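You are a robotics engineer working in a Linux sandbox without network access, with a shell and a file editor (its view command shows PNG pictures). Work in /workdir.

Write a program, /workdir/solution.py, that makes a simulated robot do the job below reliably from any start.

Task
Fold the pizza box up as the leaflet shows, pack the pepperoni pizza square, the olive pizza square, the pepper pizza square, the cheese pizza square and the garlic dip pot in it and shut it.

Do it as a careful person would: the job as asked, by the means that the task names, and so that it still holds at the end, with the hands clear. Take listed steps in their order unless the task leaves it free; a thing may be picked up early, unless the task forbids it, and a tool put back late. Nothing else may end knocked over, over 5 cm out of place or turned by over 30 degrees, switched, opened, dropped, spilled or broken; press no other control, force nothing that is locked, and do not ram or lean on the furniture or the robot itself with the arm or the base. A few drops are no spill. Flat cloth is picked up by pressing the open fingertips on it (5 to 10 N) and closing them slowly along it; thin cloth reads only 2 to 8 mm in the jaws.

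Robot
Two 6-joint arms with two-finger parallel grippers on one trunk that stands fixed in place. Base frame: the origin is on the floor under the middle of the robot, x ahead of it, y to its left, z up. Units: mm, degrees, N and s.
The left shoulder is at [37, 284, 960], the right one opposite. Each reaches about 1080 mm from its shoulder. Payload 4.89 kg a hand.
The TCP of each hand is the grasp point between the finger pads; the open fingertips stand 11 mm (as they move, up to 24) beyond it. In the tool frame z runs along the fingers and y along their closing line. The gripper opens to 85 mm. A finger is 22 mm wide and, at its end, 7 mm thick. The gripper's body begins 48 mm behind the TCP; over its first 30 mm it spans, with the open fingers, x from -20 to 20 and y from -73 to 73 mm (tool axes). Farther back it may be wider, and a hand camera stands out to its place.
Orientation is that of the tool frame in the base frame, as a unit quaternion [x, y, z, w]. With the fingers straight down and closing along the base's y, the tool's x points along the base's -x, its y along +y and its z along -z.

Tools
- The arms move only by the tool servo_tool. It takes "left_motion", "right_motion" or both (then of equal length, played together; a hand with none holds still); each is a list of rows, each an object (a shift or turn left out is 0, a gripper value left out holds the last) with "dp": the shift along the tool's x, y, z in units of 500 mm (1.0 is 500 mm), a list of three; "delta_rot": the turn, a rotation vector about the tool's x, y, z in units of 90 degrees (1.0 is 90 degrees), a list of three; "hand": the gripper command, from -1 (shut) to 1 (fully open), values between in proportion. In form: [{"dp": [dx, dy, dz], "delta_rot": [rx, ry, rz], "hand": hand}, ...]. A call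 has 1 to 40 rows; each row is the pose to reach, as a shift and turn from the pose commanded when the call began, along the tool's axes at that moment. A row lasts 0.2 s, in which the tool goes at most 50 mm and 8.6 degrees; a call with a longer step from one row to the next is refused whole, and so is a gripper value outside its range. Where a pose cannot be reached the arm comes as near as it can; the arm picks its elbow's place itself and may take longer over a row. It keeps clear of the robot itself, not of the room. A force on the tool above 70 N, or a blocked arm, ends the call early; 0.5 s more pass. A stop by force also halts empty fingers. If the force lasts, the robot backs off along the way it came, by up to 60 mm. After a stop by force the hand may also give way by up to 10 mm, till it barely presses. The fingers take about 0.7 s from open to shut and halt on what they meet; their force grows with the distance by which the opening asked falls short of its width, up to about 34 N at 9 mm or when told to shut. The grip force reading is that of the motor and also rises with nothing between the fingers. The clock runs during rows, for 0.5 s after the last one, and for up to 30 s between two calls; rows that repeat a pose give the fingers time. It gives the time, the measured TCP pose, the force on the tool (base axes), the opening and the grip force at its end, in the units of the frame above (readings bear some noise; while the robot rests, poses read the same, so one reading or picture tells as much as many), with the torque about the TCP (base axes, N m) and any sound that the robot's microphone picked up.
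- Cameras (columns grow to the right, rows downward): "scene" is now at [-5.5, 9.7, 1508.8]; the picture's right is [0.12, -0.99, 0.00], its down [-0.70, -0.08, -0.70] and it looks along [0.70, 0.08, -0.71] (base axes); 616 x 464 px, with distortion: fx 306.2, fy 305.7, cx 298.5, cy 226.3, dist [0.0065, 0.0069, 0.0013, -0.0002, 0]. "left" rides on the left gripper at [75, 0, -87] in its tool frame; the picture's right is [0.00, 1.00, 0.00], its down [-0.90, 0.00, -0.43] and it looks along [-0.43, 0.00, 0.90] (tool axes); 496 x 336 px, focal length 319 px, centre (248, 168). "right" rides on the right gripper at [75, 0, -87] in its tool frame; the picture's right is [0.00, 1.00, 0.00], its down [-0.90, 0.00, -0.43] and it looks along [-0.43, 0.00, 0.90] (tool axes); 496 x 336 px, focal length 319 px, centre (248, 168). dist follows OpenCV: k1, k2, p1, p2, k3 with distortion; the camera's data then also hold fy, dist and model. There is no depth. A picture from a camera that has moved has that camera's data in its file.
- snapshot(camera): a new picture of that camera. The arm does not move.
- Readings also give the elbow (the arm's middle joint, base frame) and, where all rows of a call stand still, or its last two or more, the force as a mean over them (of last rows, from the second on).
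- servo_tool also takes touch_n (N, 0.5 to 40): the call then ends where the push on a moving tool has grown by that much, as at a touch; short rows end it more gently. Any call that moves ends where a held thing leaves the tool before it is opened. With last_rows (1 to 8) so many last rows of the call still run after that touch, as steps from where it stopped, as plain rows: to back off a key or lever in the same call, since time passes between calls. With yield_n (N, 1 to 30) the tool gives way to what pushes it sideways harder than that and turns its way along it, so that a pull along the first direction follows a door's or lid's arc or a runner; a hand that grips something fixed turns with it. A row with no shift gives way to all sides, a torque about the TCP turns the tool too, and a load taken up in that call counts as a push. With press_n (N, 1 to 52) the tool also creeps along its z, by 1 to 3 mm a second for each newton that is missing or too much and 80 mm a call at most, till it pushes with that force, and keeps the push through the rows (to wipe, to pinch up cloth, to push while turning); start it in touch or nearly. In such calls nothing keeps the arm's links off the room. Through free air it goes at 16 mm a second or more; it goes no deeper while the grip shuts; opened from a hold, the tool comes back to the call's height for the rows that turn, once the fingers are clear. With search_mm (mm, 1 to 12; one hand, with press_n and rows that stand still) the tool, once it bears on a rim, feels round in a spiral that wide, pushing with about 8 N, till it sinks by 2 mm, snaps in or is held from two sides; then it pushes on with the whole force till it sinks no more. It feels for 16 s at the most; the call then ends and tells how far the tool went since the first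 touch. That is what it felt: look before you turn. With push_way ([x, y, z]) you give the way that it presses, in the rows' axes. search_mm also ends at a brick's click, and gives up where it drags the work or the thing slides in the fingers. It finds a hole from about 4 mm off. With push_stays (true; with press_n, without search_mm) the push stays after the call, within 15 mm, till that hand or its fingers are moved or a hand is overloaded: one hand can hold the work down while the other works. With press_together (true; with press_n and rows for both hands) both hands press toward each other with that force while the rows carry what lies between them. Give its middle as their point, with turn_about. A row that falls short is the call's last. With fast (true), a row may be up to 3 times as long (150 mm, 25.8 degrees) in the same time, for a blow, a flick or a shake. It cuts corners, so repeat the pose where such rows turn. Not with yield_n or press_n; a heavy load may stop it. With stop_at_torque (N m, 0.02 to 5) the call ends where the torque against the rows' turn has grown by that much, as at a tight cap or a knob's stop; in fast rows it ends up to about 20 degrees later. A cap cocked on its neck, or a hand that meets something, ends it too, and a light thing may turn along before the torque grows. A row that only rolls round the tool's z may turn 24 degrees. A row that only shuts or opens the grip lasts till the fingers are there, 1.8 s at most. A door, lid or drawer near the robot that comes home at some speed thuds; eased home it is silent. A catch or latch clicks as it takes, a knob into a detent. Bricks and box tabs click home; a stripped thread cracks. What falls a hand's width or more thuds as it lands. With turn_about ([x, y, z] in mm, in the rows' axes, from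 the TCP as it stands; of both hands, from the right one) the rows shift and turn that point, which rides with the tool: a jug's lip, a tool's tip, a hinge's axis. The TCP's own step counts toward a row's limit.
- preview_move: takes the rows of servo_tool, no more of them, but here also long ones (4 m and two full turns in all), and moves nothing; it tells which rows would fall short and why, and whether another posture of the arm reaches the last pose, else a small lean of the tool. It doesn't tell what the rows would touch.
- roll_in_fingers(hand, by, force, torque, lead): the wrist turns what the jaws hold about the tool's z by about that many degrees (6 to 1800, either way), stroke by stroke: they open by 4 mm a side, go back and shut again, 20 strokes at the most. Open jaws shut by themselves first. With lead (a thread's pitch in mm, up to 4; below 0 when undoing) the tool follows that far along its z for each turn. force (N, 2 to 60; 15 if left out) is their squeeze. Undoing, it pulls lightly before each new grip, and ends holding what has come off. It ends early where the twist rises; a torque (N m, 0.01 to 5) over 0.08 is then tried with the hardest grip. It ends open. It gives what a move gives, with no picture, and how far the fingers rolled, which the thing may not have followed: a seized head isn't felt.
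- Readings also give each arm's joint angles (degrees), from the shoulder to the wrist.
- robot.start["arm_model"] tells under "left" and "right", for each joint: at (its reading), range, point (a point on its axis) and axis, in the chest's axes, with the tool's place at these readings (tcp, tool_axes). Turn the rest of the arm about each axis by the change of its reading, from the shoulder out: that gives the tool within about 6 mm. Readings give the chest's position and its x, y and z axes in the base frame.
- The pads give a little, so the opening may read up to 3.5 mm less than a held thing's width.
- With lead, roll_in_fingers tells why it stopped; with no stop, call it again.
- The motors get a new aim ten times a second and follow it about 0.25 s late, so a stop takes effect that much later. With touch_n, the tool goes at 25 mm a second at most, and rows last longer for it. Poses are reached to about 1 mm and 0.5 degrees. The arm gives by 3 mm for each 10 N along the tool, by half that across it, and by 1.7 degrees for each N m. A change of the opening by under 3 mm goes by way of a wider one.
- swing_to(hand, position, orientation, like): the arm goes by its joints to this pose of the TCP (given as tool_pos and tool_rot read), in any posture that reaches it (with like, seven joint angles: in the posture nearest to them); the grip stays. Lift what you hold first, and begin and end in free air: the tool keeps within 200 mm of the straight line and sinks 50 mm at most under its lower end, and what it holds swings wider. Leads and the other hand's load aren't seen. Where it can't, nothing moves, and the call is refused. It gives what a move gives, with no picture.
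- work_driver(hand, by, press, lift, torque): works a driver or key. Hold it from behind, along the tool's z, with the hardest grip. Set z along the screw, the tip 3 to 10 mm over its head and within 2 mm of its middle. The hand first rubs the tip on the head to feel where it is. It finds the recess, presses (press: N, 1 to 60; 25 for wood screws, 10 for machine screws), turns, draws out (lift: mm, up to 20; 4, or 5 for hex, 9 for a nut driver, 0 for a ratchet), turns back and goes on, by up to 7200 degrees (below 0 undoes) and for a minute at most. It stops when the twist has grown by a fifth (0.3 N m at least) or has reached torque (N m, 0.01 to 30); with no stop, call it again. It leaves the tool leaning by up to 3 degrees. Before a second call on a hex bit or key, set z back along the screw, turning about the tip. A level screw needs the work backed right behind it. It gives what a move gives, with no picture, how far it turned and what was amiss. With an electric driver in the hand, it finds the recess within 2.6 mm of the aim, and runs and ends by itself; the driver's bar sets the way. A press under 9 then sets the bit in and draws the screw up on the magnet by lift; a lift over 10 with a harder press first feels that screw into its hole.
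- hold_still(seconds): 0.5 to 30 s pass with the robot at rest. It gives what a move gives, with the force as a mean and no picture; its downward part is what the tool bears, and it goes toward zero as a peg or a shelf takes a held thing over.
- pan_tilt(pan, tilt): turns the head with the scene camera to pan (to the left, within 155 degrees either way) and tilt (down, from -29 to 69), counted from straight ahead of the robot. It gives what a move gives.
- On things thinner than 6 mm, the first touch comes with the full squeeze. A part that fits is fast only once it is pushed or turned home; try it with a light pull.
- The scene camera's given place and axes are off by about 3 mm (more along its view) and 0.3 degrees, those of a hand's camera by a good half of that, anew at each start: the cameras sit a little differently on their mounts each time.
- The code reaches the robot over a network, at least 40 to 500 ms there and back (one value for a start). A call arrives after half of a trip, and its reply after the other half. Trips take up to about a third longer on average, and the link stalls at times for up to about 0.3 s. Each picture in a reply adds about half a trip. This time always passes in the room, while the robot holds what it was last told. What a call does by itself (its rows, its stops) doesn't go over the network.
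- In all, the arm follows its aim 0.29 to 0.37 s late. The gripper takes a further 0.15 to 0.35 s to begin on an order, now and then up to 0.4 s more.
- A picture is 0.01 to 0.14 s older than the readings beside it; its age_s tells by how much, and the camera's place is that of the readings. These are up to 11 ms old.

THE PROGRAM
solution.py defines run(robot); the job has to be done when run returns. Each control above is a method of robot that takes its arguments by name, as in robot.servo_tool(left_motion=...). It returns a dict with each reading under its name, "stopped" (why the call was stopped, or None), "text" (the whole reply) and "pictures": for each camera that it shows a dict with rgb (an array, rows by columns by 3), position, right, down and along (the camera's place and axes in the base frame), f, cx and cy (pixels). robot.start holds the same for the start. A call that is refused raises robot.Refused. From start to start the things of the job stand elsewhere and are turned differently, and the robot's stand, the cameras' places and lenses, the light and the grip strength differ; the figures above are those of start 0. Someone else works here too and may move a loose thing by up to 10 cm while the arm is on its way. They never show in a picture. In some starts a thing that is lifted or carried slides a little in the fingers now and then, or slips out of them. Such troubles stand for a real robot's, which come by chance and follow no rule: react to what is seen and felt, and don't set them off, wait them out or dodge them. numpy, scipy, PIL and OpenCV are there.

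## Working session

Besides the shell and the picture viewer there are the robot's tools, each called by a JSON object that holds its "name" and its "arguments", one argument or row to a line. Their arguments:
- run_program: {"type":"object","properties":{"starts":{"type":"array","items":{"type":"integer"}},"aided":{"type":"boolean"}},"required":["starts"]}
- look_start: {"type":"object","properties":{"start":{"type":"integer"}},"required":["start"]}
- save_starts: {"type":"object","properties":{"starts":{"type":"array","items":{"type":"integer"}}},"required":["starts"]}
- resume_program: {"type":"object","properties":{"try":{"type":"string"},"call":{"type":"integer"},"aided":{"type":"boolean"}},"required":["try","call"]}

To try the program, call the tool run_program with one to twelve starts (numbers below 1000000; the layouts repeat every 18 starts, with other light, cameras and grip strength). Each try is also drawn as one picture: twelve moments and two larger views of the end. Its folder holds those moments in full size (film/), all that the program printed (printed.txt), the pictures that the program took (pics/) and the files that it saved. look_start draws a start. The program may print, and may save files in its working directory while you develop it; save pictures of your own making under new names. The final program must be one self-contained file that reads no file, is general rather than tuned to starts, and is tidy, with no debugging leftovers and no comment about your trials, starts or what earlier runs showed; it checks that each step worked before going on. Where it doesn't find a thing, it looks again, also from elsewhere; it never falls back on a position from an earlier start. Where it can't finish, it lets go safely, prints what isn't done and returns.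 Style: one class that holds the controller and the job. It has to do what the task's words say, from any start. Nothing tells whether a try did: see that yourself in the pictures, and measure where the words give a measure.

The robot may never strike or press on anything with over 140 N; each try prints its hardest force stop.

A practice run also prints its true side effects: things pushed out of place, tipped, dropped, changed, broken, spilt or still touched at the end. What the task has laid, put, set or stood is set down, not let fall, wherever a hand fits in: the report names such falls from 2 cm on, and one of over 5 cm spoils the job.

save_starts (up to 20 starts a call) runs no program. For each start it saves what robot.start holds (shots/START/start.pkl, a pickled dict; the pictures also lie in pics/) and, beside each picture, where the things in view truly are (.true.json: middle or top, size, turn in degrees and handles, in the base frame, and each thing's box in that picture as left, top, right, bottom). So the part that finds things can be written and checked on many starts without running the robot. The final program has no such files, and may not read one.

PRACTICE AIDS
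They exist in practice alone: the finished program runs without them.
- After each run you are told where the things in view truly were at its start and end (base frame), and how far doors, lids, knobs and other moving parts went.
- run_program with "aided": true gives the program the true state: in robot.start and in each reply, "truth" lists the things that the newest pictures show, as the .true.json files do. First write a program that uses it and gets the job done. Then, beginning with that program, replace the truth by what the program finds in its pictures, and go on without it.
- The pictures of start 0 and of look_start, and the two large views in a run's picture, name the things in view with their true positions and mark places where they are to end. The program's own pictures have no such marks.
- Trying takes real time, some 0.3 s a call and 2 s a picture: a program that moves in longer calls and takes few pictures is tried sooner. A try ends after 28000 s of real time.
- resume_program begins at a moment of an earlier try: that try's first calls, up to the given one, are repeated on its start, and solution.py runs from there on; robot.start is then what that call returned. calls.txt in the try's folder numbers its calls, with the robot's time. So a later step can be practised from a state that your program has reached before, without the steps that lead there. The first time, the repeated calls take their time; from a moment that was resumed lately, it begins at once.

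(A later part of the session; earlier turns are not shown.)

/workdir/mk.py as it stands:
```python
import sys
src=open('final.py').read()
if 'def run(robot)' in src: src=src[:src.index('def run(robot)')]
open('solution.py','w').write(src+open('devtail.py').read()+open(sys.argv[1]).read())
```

```bash
cd /workdir; c() { sed -E 's/ oF\[[^]]*\]//; s/; the commanded.*//; s/ (FW|IW|LBE|LFE|LS|RBE|RFE|RS|WT)=[0-9]+//g' | cut -c1-200; }; awk '/^STEP 16 /,/^STEP 17 /' runs/040_start48/log.txt | c | head -44
```

```text
STEP 16 pack the garlic dip pot call 296
#297 582s park:1202 l tip[-147.1  242.5  339.4] e[0.3 0.4 0.5] F[ 0.1 -0.5 -0.6] w85 g0 j-18 
#298 583s locate:518 r tip[  0.8 -47.2 191.3] e[0.8 0.4 0. ] F[-0.1  0.5  1. ] w85 g0 j-64 
   FIT sr  q=14.6 [670.4 201.4 740.5] 8.1 err[ 0.4 -6.7  0.5  0.1] LLW=97 LF=61
   FOOD cheese [-49.4 -49. ]1 e[ 1.2 -1.3]; pepper [ 50.9 -46.7]1 e[0.4 0.4]; olive p[-50.3  51.1]1 e[ 1.2 -1.3]; peppero[51.1 50.3]-2 e[-0.3 -1.6];
#301 586s look_for_food:992 r tip[-126.6 -351.9  228.2] e[-1.5 -1.3  0.8] F[ 0.8 -0.5  0.4] w85 g0 j-86 
   FOOD garlic [-200.8 -232.3] e[-0.6 -0.9];
#303 590s pick:1048 r tip[-200.5 -231.1  100.5] e[ 0.4  1.3 -0.5] F[ 0.1  1.  -0.6] w85 g0 j-13 
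   FOOD garlic [-199.3 -232.5] e[ 0.8 -1.1];
#305 591s pick:1057 r tip[-199.7 -233.3   37.9] e[-0.3 -0.8 -1.4] F[ 0.2  0.6 -0.8] w65 g0 j-14 
#306 593s pick:1058 r tip[-200.4 -232.4   15.6] e[-1.   0.1  1.3] F[0.  0.  0.9] w65 g0 j-13 
#307 596s pick:1059 r tip[-200.4 -232.3   11.4] e[-1.   0.2  1.3] F[-0.8 -0.2  0.1] w45 g0 j-13 
   FAILED the garlic dip pot is not in the fingers call 307
Could not pack the garlic dip pot: the garlic dip pot is not in the fingers.
#308 598s back_off:1198 r tip[-197.9 -231.2  123.2] e[1.9 1.  0. ] F[ 0.5 -0.5  0.1] w55 g0 j-13 
#309 599s rise:291 r tip[-198.4 -231.5  142.8] e[ 0.5  0.2 -0.4] F[-0.3 -0.5 -0.2] w55 g0 j-13 
#310 602s park:1202 r tip[-267.9 -587.7  339.1] e[-1.4  1.8  0.3] F[-0.3  0.2  0.6] w85 g0 j-18 
#311 602s park:1202 l tip[-148.4  242.1  338.4] e[-0.8  0.1 -0.5] F[0.6 0.2 0.7] w85 g0 j-18 
#312 606s locate:518 l tip[  0.2  23.7 220.1] e[ 0.2 -0.2  0.2] F[ 0.3  0.3 -0.2] w85 g0 j94 
   FIT sl  q=18.7 [668.8 212.3 740.5] 8.2 err[0.4 4.3 0.5 0.2] LLW=97 L=16 RLW=96
#315 610s park:1202 l tip[-146.1  231.   338.2] e[ 1.1 -0.2 -0.7] F[0.  1.  0.8] w85 g0 j-18 
#316 614s locate:518 r tip[ -1.7 -51.4 186.7] e[-1.7 -3.7 -4.6] F[ 1.1  0.8 -0.2] w85 g0 j-64 
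   FIT sr  q=15.0 [670.4 201.1 740.5] 8.2 err[ 0.4 -7.   0.5  0.2] BW=34 LLW=97 LF=61
   FOOD cheese [-49.5 -49. ]1 e[ 1.2 -1.5]; pepper [ 50.9 -46.7]1 e[0.4 0.1]; olive p[-50.2  51.2]1 e[ 1.2 -1.5]; peppero[51.4 51.7]-2 e[-0.1 -0.3];
#319 617s look_for_food:992 r tip[-125.6 -351.6  231.2] e[-0.4 -1.3  3.8] F[ 0.2 -0.6 -1.3] w85 g0 j-86 
   FOOD garlic [-185.  -322.1] e[-0.1 -1. ];
#321 621s pick:1048 r tip[-185.1 -320.1  101. ] e[ 0.   2.1 -0. ] F[0.1 0.4 0.5] w85 g0 j-14 
   FOOD garlic [-183.5 -322.3] e[ 1.3 -1.2];
#323 622s pick:1057 r tip[-183.8 -322.2   37.5] e[-0.2  0.2 -1.8] F[ 0.5 -0.3 -0.1] w65 g0 j-14 
#324 624s pick:1058 r tip[-182.7 -322.3   14. ] e[ 0.9  0.2 -0.3] F[ 0.7  0.8 -0.1] w65 g0 j-14 
#325 626s pick:1059 r tip[-182.7 -322.3   10.8] e[ 0.9  0.2 -0.1] F[-0.4 -0.  -0.2] w50 g16 j-14 
#326 628s place:1090 r tip[-184.4 -322.2   47.1] e[-1.2  0.1  0.2] F[ 0.4  0.7 -1. ] w50 g15 j-14 
#327 630s place:1093 r tip[ -83.8 -152.5   43.4] e[ 1.2 -2.4 -2.4] F[-0.6 -0.1 -0.4] w50 g15 j21 
#328 632s place:1096 r tip[ -84.9 -151.4   70. ] e[-1.1  1.1  0.6] F[-0.7 -0.1 -0.2] w50 g15 j21 
#330 634s set_down:1073 r tip[-0.2  3.3 62.7] e[-0.1  2.4  0.9] F[-0.  -0.7 -0.5] w50 g15 j29 
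#331 638s set_down:1075 r tip[1.  1.5 9.8] e[1.  0.6 8. ] F[0.7 0.8 0.8] w50 g16 j29 TOUCH
#332 640s set_down:1078 r tip[-0.   1.4 11.3] e[-0.9 -0.   0.2] F[ 0.6  0.  -0.2] w57 g0 j29 
#333 642s set_down:1080 r tip[ 0.8  1.4 86. ] e[ 0.3 -0.  -0.2] F[-0.8 -0.8  0.6] w57 g0 j29 
#334 645s locate:518 r tip[  0.1 -47.2 190.5] e[ 0.1  0.4 -0.9] F[-0.7  0.9 -0.4] w85 g0 j-64 
   FIT sr  q=10.3 [670.2 201.6 740.5] 8.2 err[ 0.2 -6.5  0.5  0.2] LLW=97 LF=61
   FOOD cheese [-49.5 -48.9]1 e[ 1.  -1.1]; pepper [ 50.9 -46.7]1 e[0.2 0.5]; olive p[-50.2  51.2]1 e[ 1.  -1.1]; peppero[51.2 50.2]-2 e[-0.5 -1.4]; garlic [-1.5  0.2] e[-0.4 -0.4];
   AFTER 16 err[ 0.2 -6.5  0.5  0.2] LLW=97 LF=61
STEP 17 shut the box call 337
```

```bash
cd /workdir; for d in runs/039_* runs/040_*; do grep -B1 "^   FOOD.*garlic.*;.*;\|^   FOOD.*;.*;.*garlic" $d/log.txt | tail -2 | sed -E 's/ (FW|IW|LBE|LFE|LS|RBE|RFE|RS|WT|LLW|RLW|LF|L|BW)=[0-9]+//g' | cut -c1-230 | sed "s|^|${d#runs/}|"; done; grep -E "FIT|FOOD|set_down:1075" runs/040_start40/log.txt | tail -42 | head -36 | sed -E 's/ (FW|IW|LBE|LFE|LS|RBE|RFE|RS|WT|LLW|RLW|LF|L|BW)=[0-9]+//g' | cut -c1-200
```

```text
039_start18   FIT sr  q=10.4 [700.3 126.6 740.4] 9.3 err[0.7 2.5 0.4 0.3]
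039_start18   FOOD cheese [-51.4 -44.8]-0 e[0.8 0. ]; pepper [ 50.2 -46.2]-0 e[-0.7  0.2]; olive p[-48.2  48.9]-0 e[ 1.8 -0.2]; peppero[49.2 49.7]-0 e[-0.4 -1.3]; cheese [ 0.3 48.6]-0 e[52.6 93.4]; garlic [ 1.5 -0.2] e[0.9 0.5];
039_start27   FIT sr  q=14.7 [703.1 147.7 740.4] 6.6 err[ 1.  -1.4  0.4 -0.4]
039_start27   FOOD cheese [-50.8 -46.9]-1 e[ 0.  -0.8]; pepper [ 51.8 -48.3]-1 e[-0.  -1.3]; olive p[-48.6  49.5]-1 e[ 0.9 -1.9]; peppero[51.1 49.9]-1 e[-0.1 -1.8]; garlic [0. 0.] e[ 1.  -1.4];
039_start32#247 494s pick:1029 r tip[  25.6 -321.5  101.4] e[-0.3  1.3  0.6] F[-0.1  0.9  0.6] w85 g0 j4 
039_start32   FOOD cheese [  26.  -322.8]80 e[-0.6 -0.4]; pepper [  43.1 -235.7]74 e[-0.5  0.1]; garlic [ 128.9 -298. ] e[-1.5  0.2];
039_start33   FIT sr  q=11.2 [698.5 202.1 740.3] 7.8 err[ 0.2 -1.9  0.3 -0.2]
039_start33   FOOD cheese [-48.9 -47.8]1 e[ 1.4 -1.1]; pepper [ 51.  -47.8]1 e[-0.6 -0.3]; olive p[-50.6  50.8]-2 e[ 0.4 -0.4]; peppero[49.3 50.8]-2 e[-0.6 -0.8]; garlic [1.7 1.3] e[ 0.9 -0.5];
039_start34   FIT sr  q=15.9 [745.8 155.3 740.4] 5.4 err[-0.1  1.3  0.4 -0.6]
039_start34   FOOD pepper [ 50.  -60.5]1 e[-0.7 -0.1]; peppero[51.6 50.8]-2 e[-0.8 -1.1]; olive p[-51.   50.1]1 e[-0.8 -0.6]; garlic [ 50.6 -54.5] e[-127.1  222.9];
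039_start35   FIT sr  q=11.6 [742.2 162.1 740.4] 4.6 err[ 0.3  1.1  0.4 -0.4]
039_start35   FOOD cheese [-51.7 -44. ]1 e[1.3 1. ]; pepper [ 50.2 -49.2]-2 e[0.2 0.1]; peppero[50.7 50.1]-2 e[ 0.7 -0.9]; olive p[-50.1  50.7]-2 e[ 0.2 -0.4]; cheese [  3.4 -51.4]88 e[56.4 -6.5]; garlic [-2.9  1.7] e[1.3 0.5];
040_start40   FIT sr  q=6.8 [661.8 196.9 740.2] 8.2 err[-0.2 -7.2  0.2  0.2]
040_start40   FOOD cheese [-51.1 -50.3]1 e[-0.7 -0. ]; pepper [ 50.7 -48.2]1 e[-1.2 -0.4]; olive p[-50.3  51.1]1 e[-0.2 -0.6]; peppero[51.1 50.3]1 e[-0.7 -0. ]; garlic [0. 0.] e[-1.3 -0.9];
040_start48   FIT sr  q=10.3 [670.2 201.6 740.5] 8.2 err[ 0.2 -6.5  0.5  0.2]
040_start48   FOOD cheese [-49.5 -48.9]1 e[ 1.  -1.1]; pepper [ 50.9 -46.7]1 e[0.2 0.5]; olive p[-50.2  51.2]1 e[ 1.  -1.1]; peppero[51.2 50.2]-2 e[-0.5 -1.4]; garlic [-1.5  0.2] e[-0.4 -0.4];
040_start49   FIT sr  q=13.7 [696.5  15.2 740.5] 10.6 err[ 0.1 -1.9  0.5  0.6]
040_start49   FOOD cheese [-51.5 -46.9]1 e[ 0.4 -0.4]; pepper [ 50.4 -49.1]-2 e[-1.   0.4]; olive p[-50.1  50.5]-2 e[0.1 0.7]; peppero[50.8 51.6]-2 e[0.  0.2]; garlic [-1.5  0.3] e[-1.2 -0.6];
040_start53   FIT sr  q=5.9 [746.6 164.1 740.4] 9.6 err[-0.2  1.2  0.4 -0.4]
040_start53   FOOD pepper [ 49.2 -50.9]-1 e[-0.5 -0.8]; cheese [-50.9 -49.2]2 e[-0.4  0.2]; peppero[50.6 47.8]-4 e[-0.4 -0.3]; olive p[-51.2  48.2]-1 e[-0.  -0.9]; garlic [-0.5 -3. ] e[-0.5 -0.8];
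   FIT sr  q=16.1 [659.5 201.3 740.2] 7.9 err[-1.  -3.6  0.2 -0.1]
   FOOD
   FOOD pepper [-251.1 -256.9]25 e[-0.1 -0.5]; cheese [-174.  -214.5]31 e[-0.6 -0.9]; olive p[-125.5 -301.5]25 e[0.6 0.4]; peppero[-204.  -343.6]31 e[-0.5  0.1]; garlic [-259.  -149.8] e[ 0.4 -0.6];
   FOOD pepper [-250.9 -255.4]25 e[0.1 1. ]; peppero[-202.5 -343.8]31 e[ 1.  -0.1]; olive p[-125.5 -301.5]25 e[0.6 0.4]; cheese [-174.  -214.5]31 e[-0.6 -0.9];
#221 523s set_down:1075 r tip[52.4 47.  12.3] e[ 1.5 -2.   8.9] F[0.2 0.1 0.6] w51 g8 j-61 TOUCH
   FIT sr  q=10.0 [660.9 201.2 740.2] 7.9 err[-0.6 -3.8  0.2 -0.1]
   FOOD peppero[51.8 45.9]-2 e[-0.3 -1.3];
   FIT sr  q=9.1 [660.9 201.  740.2] 7.9 err[-0.7 -3.9  0.2 -0.1]
   FOOD peppero[51.8 45.8]-2 e[-0.3 -1.4];
   FOOD cheese [-176.9 -213.7]31 e[-2.1 -0.7]; pepper [-252.5 -256.2]25 e[-0.1 -0.5]; olive p[-128.5 -300.7]25 e[-0.9  0.6]; garlic [-261.8 -148.9] e[-1.1 -0.4];
   FOOD cheese [-175.5 -213.9]31 e[-0.6 -0.9]; olive p[-127.  -300.9]25 e[0.6 0.4];
#244 559s set_down:1075 r tip[-49.6  48.1  11.1] e[ 1.4 -0.9  9. ] F[-0.5  0.3  1. ] w51 g8 j-57 TOUCH
   FIT sr  q=6.8 [661.4 197.1 740.2] 7.8 err[-0.7 -7.9  0.2 -0.2]
   FOOD olive p[-50.4  52.3]1 e[-0.6  0.2]; peppero[50.8 50.6]-2 e[-1.2 -0.7];
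   FIT sr  q=7.9 [661.5 197.2 740.2] 7.8 err[-0.6 -7.8  0.2 -0.2]
   FOOD peppero[50.8 50.6]-2 e[-1.1 -0.7]; olive p[-50.4  52.3]1 e[-0.5  0.3];
   FOOD cheese [-176.6 -210.2]31 e[-2.1 -0.7]; pepper [-252.1 -252.8]25 e[-0.1 -0.5]; garlic [-260.4 -147.2] e[ 0.2 -2. ];
   FOOD cheese [-174.9 -208.9]31 e[-0.4  0.6]; pepper [-251.9 -251.3]25 e[0.1 1. ]; garlic [-260.2 -145.7] e[ 0.4 -0.6];
#267 596s set_down:1075 r tip[ 51.8 -47.1  11.3] e[ 0.8 -0.2  9.3] F[-0.3 -0.1  1.1] w51 g8 j-65 TOUCH
   FIT sr  q=6.7 [663.4 196.6 740.2] 8.4 err[-0.7 -7.3  0.2  0.4]
   FOOD pepper [ 50.7 -46.9]1 e[-0.6 -0.3]; olive p[-50.1  51.3]1 e[ 0.3 -0.9]; peppero[51.3 50.1]1 e[-0.3 -1.3];
   FIT sr  q=7.1 [663.3 196.6 740.2] 8.3 err[-0.7 -7.4  0.2  0.3]
   FOOD pepper [ 50.8 -46.8]1 e[-0.7 -0.3]; olive p[-50.1  51.3]1 e[ 0.2 -0.9]; peppero[51.3 50.1]1 e[-0.4 -1.4];
   FOOD cheese [-180.3 -207.7]31 e[-2.1 -0.7]; garlic [-264.7 -142.3] e[-1.1 -0.4];
   FOOD cheese [-178.6 -206.4]31 e[-0.4  0.6]; garlic [-264.7 -142.3] e[-1.1 -0.4];
#290 631s set_down:1075 r tip[-50.5 -49.1  11. ] e[ 0.4 -2.1  8.9] F[0.5 0.5 2. ] w51 g8 j-63 TOUCH
   FIT sr  q=6.5 [661.8 196.8 740.2] 8.1 err[-0.2 -7.3  0.2  0.1]
   FOOD cheese [-51.1 -50.3]-2 e[-0.7 -0.1]; pepper [ 50.7 -48.2]1 e[-1.3 -0.5]; olive p[-50.3  51.1]1 e[-0.3 -0.7]; peppero[51.1 50.3]1 e[-0.7 -0.1];
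   FIT sr  q=6.6 [661.8 196.3 740.2] 8.1 err[-0.3 -7.7  0.2  0.1]
   FOOD cheese [-51.1 -50.3]1 e[-0.8 -0.6]; pepper [ 50.7 -48.2]1 e[-1.3 -1. ]; olive p[-50.3  51.1]1 e[-0.3 -1.2]; peppero[51.1 50.3]1 e[-0.8 -0.6];
   FOOD garlic [-261.5 -144.7] e[ 0.2 -2.1];
   FOOD garlic [-261.3 -143.3] e[ 0.4 -0.6];
#313 666s set_down:1075 r tip[ 0.8  1.3 11.1] e[0.8 0.4 9.3] F[ 0.7 -0.2  1.5] w50 g9 j29 TOUCH
   FIT sr  q=6.8 [661.8 196.9 740.2] 8.2 err[-0.2 -7.2  0.2  0.2]
   FOOD cheese [-51.1 -50.3]1 e[-0.7 -0. ]; pepper [ 50.7 -48.2]1 e[-1.2 -0.4]; olive p[-50.3  51.1]1 e[-0.2 -0.6]; peppero[51.1 50.3]1 e[-0.7 -0. ]; garlic [0. 0.] e[-1.3 -0.9];
   FIT sl  q=23.9 [660.7 203.1 740.2] 7.6 err[-0.4 -0.9  0.2 -0.4]
```

```bash
cd /workdir; cat off.py; cat show.py; ls runs/040_start40/p3[01]*right*; ls runs/040_start40/p2[0-2]*right*
```

```text
import pickle,json,glob,sys,time,numpy as np,cv2,collections,os
from final import *
np.set_printoptions(precision=1,suppress=True,linewidth=200)
class R:
    def __init__(s,i=0): s.start=pickle.load(open(f'shots/{i}/start.pkl','rb'))
    def snapshot(s,camera): return s.start
def loadp(f,raw=False):
    d=pickle.load(open(f,'rb')); p=d['pic']
    p['log']=np.log(cv2.GaussianBlur(p['rgb'].astype(np.float32),(0,0),.7)+4)
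    if raw:
        m=d['state']['mounts'][p['camera']]
        p['axes']=p['axes']@Rotation.from_rotvec(m[3:]).as_matrix().T; p['position']=p['position']-p['axes']@m[:3]
    return p,d['state'],d['truth']
def job(state=None):
    j=PizzaBoxJob(R())
    for k,v in (state or {}).items(): setattr(j,k,v)
    return j
# show.py out files... : pictures with model (estimate=red) and found edge points
from off import *
from PIL import Image
def draw(f,scale=1.5,crop=None,truth=False):
    p,st,T=loadp(f); j=job(st)
    if truth and 'pizza box' in T:
        b=T['pizza box']; j.origin=np.array([*b['centre'][:2],j.origin[2]]); j.axes=rot(UP,b['yaw'])
    im=cv2.resize(p['rgb'],None,fx=scale,fy=scale,interpolation=cv2.INTER_CUBIC)
    P=lambda x:((j.pixels(p,x)+.5)*scale)
    pts,n,o,w=j.find_edges(p,8)
    for a,b,c in zip(pts,n,o): cv2.circle(im,tuple(P(a+b*c).astype(int)),1,(0,255,0) if abs(c)<2.5 else (255,0,0),-1)
    if p['camera']=='scene':
        c=P(j.in_base((0,60,40))).astype(int); im=im[max(0,c[1]-int(84*scale)):,max(0,c[0]-int(124*scale)):][:int(168*scale),:int(248*scale)]; im=cv2.resize(im,None,fx=2,fy=2)
    out=np.zeros((int(336*scale),int(496*scale),3),np.uint8); im=im[:out.shape[0],:out.shape[1]]; out[:im.shape[0],:im.shape[1]]=im
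    return out
if __name__=='__main__':
    ims=[draw(f,1.4,truth=True) for f in sys.argv[1:]]
    ims+=[ims[0]*0]*(len(ims)%2)
    Image.fromarray(np.vstack([np.hstack(ims[i:i+2]) for i in range(0,len(ims),2)])).save('v/a.png')
runs/040_start40/p300_right.pkl
runs/040_start40/p302_right.pkl
runs/040_start40/p304_right.pkl
runs/040_start40/p318_right.pkl
runs/040_start40/p208_right.pkl
runs/040_start40/p210_right.pkl
runs/040_start40/p212_right.pkl
runs/040_start40/p226_right.pkl
```

```bash
cd /workdir && wc -l final.py devtail.py mk.py off.py dry.py && sed -n 1,420p final.py
```

```text
 1241 final.py
   73 devtail.py
    4 mk.py
   17 off.py
   52 dry.py
 1387 total
"""Fold a pizza box up from its flat blank, pack it and shut it.

Box frame: the origin lies on the table under the middle of the box's floor, u runs across the
blank away from the robot, v along it (front wall at v < 0, lid at v > 0) and z up.
A pose is (TCP position, tool axes, opening of the jaws or None). Units: mm, degrees, N.
"""
import re
from collections import namedtuple
from functools import cache, partial

import cv2
import numpy as np
from scipy.ndimage import gaussian_filter1d
from scipy.spatial.transform import Rotation

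U, V, UP = np.eye(3)
HANDS = ("left", "right")
CAMERAS = ("scene", *HANDS)
ARM_BASE = {"left": np.array([60, 420, 960.0]), "right": np.array([60, -420, 960.0])}
REACH = 800                                   # longest span asked of upper arm and forearm
CAMERA_PLACE = np.array([75, 0, -87.0])       # hand camera, in the tool frame
CAMERA_AXIS = np.array([-0.43, 0, 0.903])
USUAL_TABLE_HEIGHT = 740.0                    # where the measurement of the height begins
CARD_TONE = np.array([1, -1.35, 0.35], np.float32)    # mix of log colours that ignores shadows

POT = "garlic dip pot"
SLOTS = {"pepperoni pizza square": (51, 49), "olive pizza square": (-51, 49),
         "pepper pizza square": (51, -47), "cheese pizza square": (-51, -47), POT: (0, 1)}

Food = namedtuple("Food", "name top heading")         # middle of its top, heading of its short side


def sin(degrees):
    return np.sin(np.radians(degrees))


def cos(degrees):
    return np.cos(np.radians(degrees))


def unit(vector):
    return np.asarray(vector, float) / np.linalg.norm(vector, axis=-1, keepdims=True)


def rot(axis, degrees):
    return Rotation.from_rotvec(unit(axis) * degrees, degrees=True).as_matrix()


def turn_between(first, second):
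    """Rotation vector, in degrees and in the first frame, that leads to the second frame."""
    return Rotation.from_matrix(first.T @ second).as_rotvec(degrees=True)


def heading(axes):
    return np.degrees(np.arctan2(axes[1, 0], axes[0, 0]))


def frame(z, y):
    """Tool axes with the fingers along z, closing along y."""
    return np.stack([np.cross(y, z), y, z], axis=1).astype(float)


def lean(along=0, roll=0, across=0):
    """Tool axes in the box frame: fingers down and rolled, then tipped toward +v and toward -u."""
    return rot(U, along) @ rot(V, across) @ frame(-UP, V) @ rot(UP, roll)


def tip_length(opening):
    """How far the fingertips stand beyond the TCP."""
    return 24 - 58 * (0.996 - np.sqrt(1 - ((opening / 2 - 5.2) / 58) ** 2))


def panel_way(angle):
    """Direction (inward, up) of a panel that is folded up by this angle."""
    return np.array([-cos(angle), sin(angle)])


def refined(stages, parts):
    """A table of stages with each interval divided into so many parts."""
    return np.concatenate([np.linspace(a, b, parts, endpoint=False) for a, b in zip(stages, stages[1:])] + [stages[-1:]])


def rectangle(half_u, half_v):
    return np.array([(half_u, half_v), (-half_u, half_v), (-half_u, -half_v), (half_u, -half_v)], float)


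class PizzaBoxJob:
    """Controller, eyes and job steps. A check that fails raises RuntimeError."""

    def __init__(self, robot):
        self.robot = robot
        self.now = robot.start
        self.aim = {hand: self.pose(hand) for hand in HANDS}
        self.heard = ""
        self.holder = None                    # the hand that presses the box onto the table
        self.origin = np.array([0, 0, USUAL_TABLE_HEIGHT])
        self.axes = np.eye(3)
        self.box_seen = False
        self.panels = self.blank()
        self.bent = dict.fromkeys(self.panels, 0.0)
        self.table_edge = None                # a point on the table's front edge
        self.table_axes = None
        self.tray = None                      # middle and axes
        self.mounts = {camera: np.zeros(6) for camera in CAMERAS}     # measured shift and turn of each camera
        self.taken_from = None                # while the right hand holds food, the pose at which it took it

    @staticmethod
    def blank():
        """The panels as they lie flat. Name: (parent, point on the crease, its axis, outline)."""
        def both_sides(*half):
            return list(half) + [(-u, v) for u, v in reversed(half)]

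        panels = {
            "floor": (None, (0, 0), U, rectangle(96.5, 101.5)),
            "front": ("floor", (0, -101.5), -U, both_sides((96, -101.5), (96, -149.5))),
            "top": ("front", (0, -149.5), -U, both_sides((94, -149.5), (94, -156.3))),
            "inner": ("top", (0, -156.3), -U, both_sides(
                (93.4, -156.3), (90.4, -202.2), (69, -202.2), (69, -205), (36, -205), (36, -202.2))),
            "back": ("floor", (0, 101.5), U, both_sides((96, 101.5), (96, 149.5))),
            "lid": ("back", (0, 149.5), U, both_sides((93, 149.5), (93, 343.8))),
            "flap": ("lid", (0, 342.4), U, both_sides((86.8, 342.4), (75.8, 382.3))),
        }
        side = np.array([(96.5, -100), (144, -100), (144, 96), (96.5, 96)])
        ear = np.array([(99, 98), (142.2, 98), (142.2, 137), (132, 155.7), (99, 155.7)])
        wing = np.array([(93, 153), (117, 172.3), (131.7, 198.5), (131.7, 320.7), (93, 335.7)])
        for su in (-1, 1):
            panels["side", su] = ("floor", (su * 96.5, 0), -su * V, side * (su, 1))
            panels["wing", su] = ("lid", (su * 92, 0), -su * V, wing * (su, 1))
            for sv in (-1, 1):
                panels["ear", su, sv] = (("side", su), (0, sv * 98 - 2), sv * U, ear * (su, sv) - (0, 2))
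        return panels

    @staticmethod
    def check(condition, trouble):
        if not condition:
            raise RuntimeError(trouble)

    # ------------------------------------------------------------------ readings and frames

    def pose(self, hand):
        return np.array(self.now[hand + "_tool_pos"]), Rotation.from_quat(self.now[hand + "_tool_rot"]).as_matrix()

    def force(self, hand):
        """Force on the tool, in the box frame."""
        return self.axes.T @ self.now[hand + "_contact_force"]

    def opening(self, hand):
        return self.now[hand + "_width"]

    def tip(self, hand):
        """The point between the fingertips, in the box frame."""
        place, tool = self.pose(hand)
        return self.in_box(place + tip_length(self.opening(hand)) * tool[:, 2])

    def in_box(self, points):
        return (points - self.origin) @ self.axes

    def in_base(self, points):
        return self.origin + np.asarray(points, float) @ self.axes.T

    def at(self, tip, tool, opening=0):
        """The pose for a fingertip point and tool axes that are given in the box frame."""
        tool = self.axes @ tool
        return self.in_base(tip) - tip_length(opening) * tool[:, 2], tool, opening

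    def shifted(self, hand, shift=(0, 0, 0), opening=None):
        """The commanded pose, moved by a shift that is given in the box frame."""
        return self.aim[hand][0] + self.axes @ shift, self.aim[hand][1], opening

    @staticmethod
    def wrist(hand, place, tool):
        """For a pose: the span of the arm, and the tool's axes were the last joint at zero."""
        joint = place - 242.1 * tool[:, 2] - ARM_BASE[hand]
        offset = np.sign(ARM_BASE[hand][1]) * np.arcsin(133.3 / np.hypot(*joint[:2]))
        swing = np.arctan2(joint[1], joint[0]) + offset
        normal = np.array([-np.sin(swing), np.cos(swing), 0])
        link = unit(np.cross(tool[:, 2], normal))
        span = np.linalg.norm(np.cross(joint - 100 * link, normal))
        return span, frame(tool[:, 2], np.cross(link, tool[:, 2]))

    def span(self, hand, pose):
        return self.wrist(hand, *pose[:2])[0]

    def reaching(self, hand, points, tool, offset):
        """The tool's axes, leaned as far as it takes to bring a point of the tool to all the points."""
        axis = np.cross(points[0] - ARM_BASE[hand], UP)
        for angle in range(0, 50, 3):
            leaned = rot(axis, angle) @ tool
            if all(self.span(hand, (point - leaned @ offset, leaned)) < REACH for point in points):
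                break
        return leaned

    def within_reach(self, hand, tip, tools):
        """The first of the tool axes with which the fingertips reach a point, all in the box frame."""
        return next((tool for tool in tools if self.span(hand, self.at(tip, tool)) < REACH), tools[-1])

    # ------------------------------------------------------------------ motion

    def rows(self, hand, poses, step=45, turn=8, start=None):
        """Rows that lead in straight lines through the poses."""
        place, tool = (start or self.aim[hand])[:2]
        rows = []
        for goal, goal_tool, opening in poses:
            twist = turn_between(tool, goal_tool)
            count = int(np.ceil(max(1, np.linalg.norm(goal - place) / step, np.linalg.norm(twist) / turn)))
            for part in np.arange(1, count + 1) / count:
                partway = Rotation.from_rotvec(twist * part, degrees=True).as_matrix()
                rows.append((place + (goal - place) * part, tool @ partway, opening))
            place, tool = goal, goal_tool
        return rows

    def route(self, hand, poses):
        """Rows through free air that roll the tool the way round which the last joint allows."""
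        place, tool = self.aim[hand]
        rows = []
        for goal, goal_tool, opening in poses:
            zero, goal_zero = self.wrist(hand, place, tool)[1], self.wrist(hand, goal, goal_tool)[1]
            roll, goal_roll = heading(zero.T @ tool), heading(goal_zero.T @ goal_tool)
            twist = turn_between(zero, goal_zero)
            turning = np.linalg.norm(twist + (goal_roll - roll) * UP)
            count = int(np.ceil(max(1, np.linalg.norm(goal - place) / 45, turning / 8)))
            for part in np.arange(1, count + 1) / count:
                partway = zero @ Rotation.from_rotvec(twist * part, degrees=True).as_matrix()
                rows.append((place + (goal - place) * part, partway @ rot(UP, roll + (goal_roll - roll) * part), opening))
            place, tool = goal, goal_tool
        return rows

    def play(self, motions, **options):
        """Play a list of poses for each hand named. Tells whether the move ended at a touch."""
        while any(motions.values()):
            motions = {hand: self.rows(hand, poses, 48, 8.4) for hand, poses in motions.items()}
            length = max(len(rows) for rows in motions.values())
            motions = {hand: rows + rows[-1:] * (length - len(rows)) for hand, rows in motions.items()}
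            self.send({hand: rows[:40] for hand, rows in motions.items()}, options)
            stopped, done = self.now["stopped"], 40
            if stopped and "as was asked" in stopped:
                return True
            if stopped:
                self.check("held thing left" in stopped, stopped)
                done = int(re.search(r"row (\d+)", stopped).group(1))
                done -= done == length > 1
            self.check("out of reach" not in self.now["text"], "a pose is out of reach")
            motions = {hand: rows[done:] for hand, rows in motions.items()}
        return False

    def send(self, motions, options):
        """Make one call of servo_tool and keep track of the commanded poses."""
        arguments = dict(options)
        for hand, rows in motions.items():
            place, tool = self.aim[hand]
            arguments[hand + "_motion"] = [
                {"dp": list(tool.T @ (goal - place) / 500), "delta_rot": list(turn_between(tool, goal_tool) / 90),
                 **({} if opening is None else {"hand": float(np.clip(opening / 42.5 - 1, -1, 1))})}
                for goal, goal_tool, opening in rows]
        self.now = self.robot.servo_tool(**arguments)
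        self.heard += " ".join(re.findall(r"heard:.*", self.now["text"]))
        stopped = self.now["stopped"] or ""
        for hand, rows in motions.items():
            goal, goal_tool, _ = rows[-1]
            place, tool = self.pose(hand)
            force = np.array(self.now[hand + "_contact_force"])
            if "the measured one" in stopped or "out of reach" in self.now["text"]:
                self.aim[hand] = place, tool
            elif stopped or "press_n" in options:
                give = tool @ (tool.T @ force * (0.15, 0.15, 0.3))
                self.aim[hand] = place - give, goal_tool if np.linalg.norm(turn_between(tool, goal_tool)) < 1.7 else tool
            elif np.linalg.norm(force) < 2 and not options:
                error = place - goal
                self.aim[hand] = goal + error * (1 if np.linalg.norm(error) > 3 else 0.5), goal_tool
            else:
                self.aim[hand] = goal, goal_tool

    def move(self, hand, poses, step=45, turn=8, **options):
        return self.play({hand: self.rows(hand, poses, step, turn)}, **options)

    def travel(self, hand, *poses):
        self.play({hand: self.route(hand, poses)})

    def feel(self, hand, pose, newtons):
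        """Move slowly toward a pose. Tells whether something was touched on the way."""
        return self.move(hand, [pose], step=4, touch_n=newtons)

    def press(self, hand, newtons, way=-UP, shift=(0, 0, 0), rows=7):
        """Push along a way of the box frame, and keep the push up after the call."""
        pose = self.shifted(hand, shift)
        self.play({hand: [pose] * rows}, press_n=newtons, push_stays=True, push_way=list(pose[1].T @ self.axes @ way))

    def rise(self, hand, height, opening=None):
        """Go straight up until the fingertips are that high over the table."""
        rest = max(20, height - self.tip(hand)[2])
        self.move(hand, [self.shifted(hand, 20 * UP, opening), self.shifted(hand, rest * UP, opening)], step=30)
        self.aim[hand] = self.pose(hand)

    # ------------------------------------------------------------------ pictures

    def picture(self, camera):
        picture = dict(self.robot.snapshot(camera=camera)["pictures"][camera])
        picture["log"] = np.log(cv2.GaussianBlur(picture["rgb"].astype(np.float32), (0, 0), 0.7) + 4)
        picture["axes"] = np.stack([picture["right"], picture["down"], picture["along"]], axis=1)
        picture["camera"] = camera
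        self.remount(picture, self.mounts[camera])
        return picture

    @staticmethod
    def remount(picture, change):
        """Shift and turn a picture's camera along its own axes."""
        picture["position"] = picture["position"] + picture["axes"] @ change[:3]
        picture["axes"] = picture["axes"] @ Rotation.from_rotvec(change[3:]).as_matrix()

    @staticmethod
    def pixels(picture, points):
        seen = (points - picture["position"]) @ picture["axes"]
        x, y = np.moveaxis(seen[..., :2] / np.maximum(seen[..., 2:], 10), -1, 0)
        k1, k2, p1, p2, _ = picture.get("dist", np.zeros(5))
        r2 = x * x + y * y
        gain = 1 + k1 * r2 + k2 * r2 * r2
        x, y = x * gain + 2 * p1 * x * y + p2 * (r2 + 2 * x * x), y * gain + p1 * (r2 + 2 * y * y) + 2 * p2 * x * y
        focal = picture["f"], picture.get("fy", picture["f"])
        return np.stack([x, y], axis=-1) * focal + (picture["cx"] - 0.5, picture["cy"] - 0.5)

    def colours(self, picture, points):
        """Log colours at a two-dimensional array of points; zero outside the picture."""
        return cv2.remap(picture["log"], self.pixels(picture, points).astype(np.float32), None, cv2.INTER_LINEAR)

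    @staticmethod
    def grid(middle, half_u, half_v, pitch, axes=np.eye(3)):
        """Points of a level grid; rows run along u, columns along v."""
        u, v = (np.arange(-round(half / pitch), round(half / pitch) + 1) * pitch for half in (half_u, half_v))
        return middle + u[:, None, None] * axes[:, 0] + v[None, :, None] * axes[:, 1]

    @staticmethod
    def filled(polygons, half, pitch):
        """Cover of the cells of a square grid by polygons that are given from its middle."""
        cells = round(half / pitch)
        mask = np.zeros((3 * (2 * cells + 1),) * 2, np.uint8)
        for polygon in polygons:
            corners = (polygon[:, 1::-1] / pitch + cells) * 3 + 1
            cv2.fillPoly(mask, [np.round(corners * 16).astype(np.int32)], 255, shift=4)
        return cv2.resize(mask, None, fx=1 / 3, fy=1 / 3, interpolation=cv2.INTER_AREA).astype(np.float32) / 255

    @staticmethod
    def match(evidence, stencil, headings):
        """For each cell the best score and heading. A stencil gives the areas that should be high and low."""
        scores = []
        for angle in headings:
            high, low = stencil(angle)
            kernel = high / high.sum() - low / low.sum()
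            scores.append(cv2.filter2D(evidence.astype(np.float32), -1, kernel, borderType=cv2.BORDER_CONSTANT))
        return np.max(scores, axis=0), np.asarray(headings)[np.argmax(scores, axis=0)]

    def table_map(self, scene):
        """The table's plane from above: points, and card tone and brightness compared with the bare table."""
        points = self.grid(np.array([750, 150, self.origin[2]]), 500, 750, 5)
        colours = self.colours(scene, points)
        tone, light = colours @ CARD_TONE, colours[..., 1]
        bright = light > np.percentile(light, 85)
        return points, tone - np.percentile(tone[bright], 40), light - np.median(light[bright])

    # ------------------------------------------------------------------ finding the box

    def shape(self):
        """The panels as they are folded now. Name: (corners in the box frame, normal, lies flat)."""
        placed, shape = {None: (np.eye(3), 1.5 * UP, True)}, {}
        for name, (parent, crease, axis, outline) in self.panels.items():
            turn, shift, flat = placed[parent]
            fold, crease = rot(axis, self.bent[name]), np.array([*crease, 0])
            turn, shift, flat = turn @ fold, shift + turn @ (crease - fold @ crease), flat and not self.bent[name]
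            placed[name] = turn, shift, flat
            shape[name] = np.array(outline) @ turn[:, :2].T + shift, turn[:, 2], flat
        return shape

    def search_box(self, scene):
        """Match the box's silhouette on the table. Takes the best place, unless the known one does as well."""
        points, tone, light = self.table_map(scene)
        evidence = np.clip(tone / 0.045 - 1, -1, 1) * ((light > -1.7) & (abs(tone - 0.05) < 0.17))
        outlines = [corners for corners, _, _ in self.shape().values()]

        def stencil(angle):
            eye = scene["position"] - self.origin
            turned = [corners @ rot(UP, angle).T for corners in outlines]
            inside = self.filled([eye + (c - eye) * eye[2] / (eye[2] - c[:, 2:]) for c in turned], 650 if self.bent["back"] else 430, 5)
            return inside, cv2.dilate(inside, np.ones((11, 11))) - inside

        yaw, seen, distance = heading(self.axes), self.box_seen, np.linalg.norm(points - self.origin, axis=-1)
        for _ in range(2):
            score, angle = self.match(evidence, stencil, yaw + (np.arange(-42, 43, 3) if seen else np.arange(-75, 76, 3)))
            score[seen & (distance > 160)] = 0
            best = np.unravel_index(score.argmax(), score.shape)
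            if score[best] < 0.6 or seen and score[(distance < 9) & (abs(angle - yaw) < 4)].max(initial=0) > 0.88 * score[best]:
                break
            self.origin, self.axes, self.box_seen = points[best], rot(UP, angle[best]), True
        return score[best] > 0.6

    def find_edges(self, picture, leeway):
        """Points on the box's silhouette, their outward normals, how far out the edge is seen, and weights."""
        shape = self.shape()
        firm = ("front", "top", ("side", -1), ("side", 1)) if self.bent["inner"] > 80 else ()
        cover = np.zeros(picture["log"].shape[:2], np.uint8)
        points, normals, thickness = [], [], []
        for name, (corners, normal, flat) in shape.items():
            corners = self.in_base(corners)
            cv2.fillPoly(cover, [np.clip(self.pixels(picture, corners), -9999, 9999).round().astype(np.int32)], 1)
            for start, end in zip(corners, np.roll(corners, 1, axis=0)) if flat or name in firm else ():
                along = np.arange(4, np.linalg.norm(end - start) - 3.9, 4)
                out = unit(np.cross(end - start, start - picture["position"]))
                out *= np.sign(out @ (start - corners.mean(axis=0)))
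                points += [start + unit(end - start) * distance for distance in along]
                normals += [out] * len(along)
                thickness += [1.5 * abs(out @ self.axes @ normal)] * len(along)
        points, normals, thickness = np.array(points), np.array(normals), np.array(thickness)
        pitch = np.maximum((points - picture["position"]) @ picture["along"], 100) / picture["f"]
        beyond = self.pixels(picture, points + normals * (4 + 1.5 * pitch[:, None])).astype(np.float32)
        free = cv2.remap(cover, beyond[None], None, cv2.INTER_NEAREST, borderValue=1)[0] == 0
        if free.sum() < 10:
            return points[:0], normals[:0], pitch[:0], pitch[:0]
        points, normals, thickness, pitch = points[free], normals[free], thickness[free], pitch[free]

        pixel = np.median(pitch)
        reach = int(2 * leeway / pixel) + 1
        across = np.arange(-reach - 8, reach + 9) * pixel / 2
```

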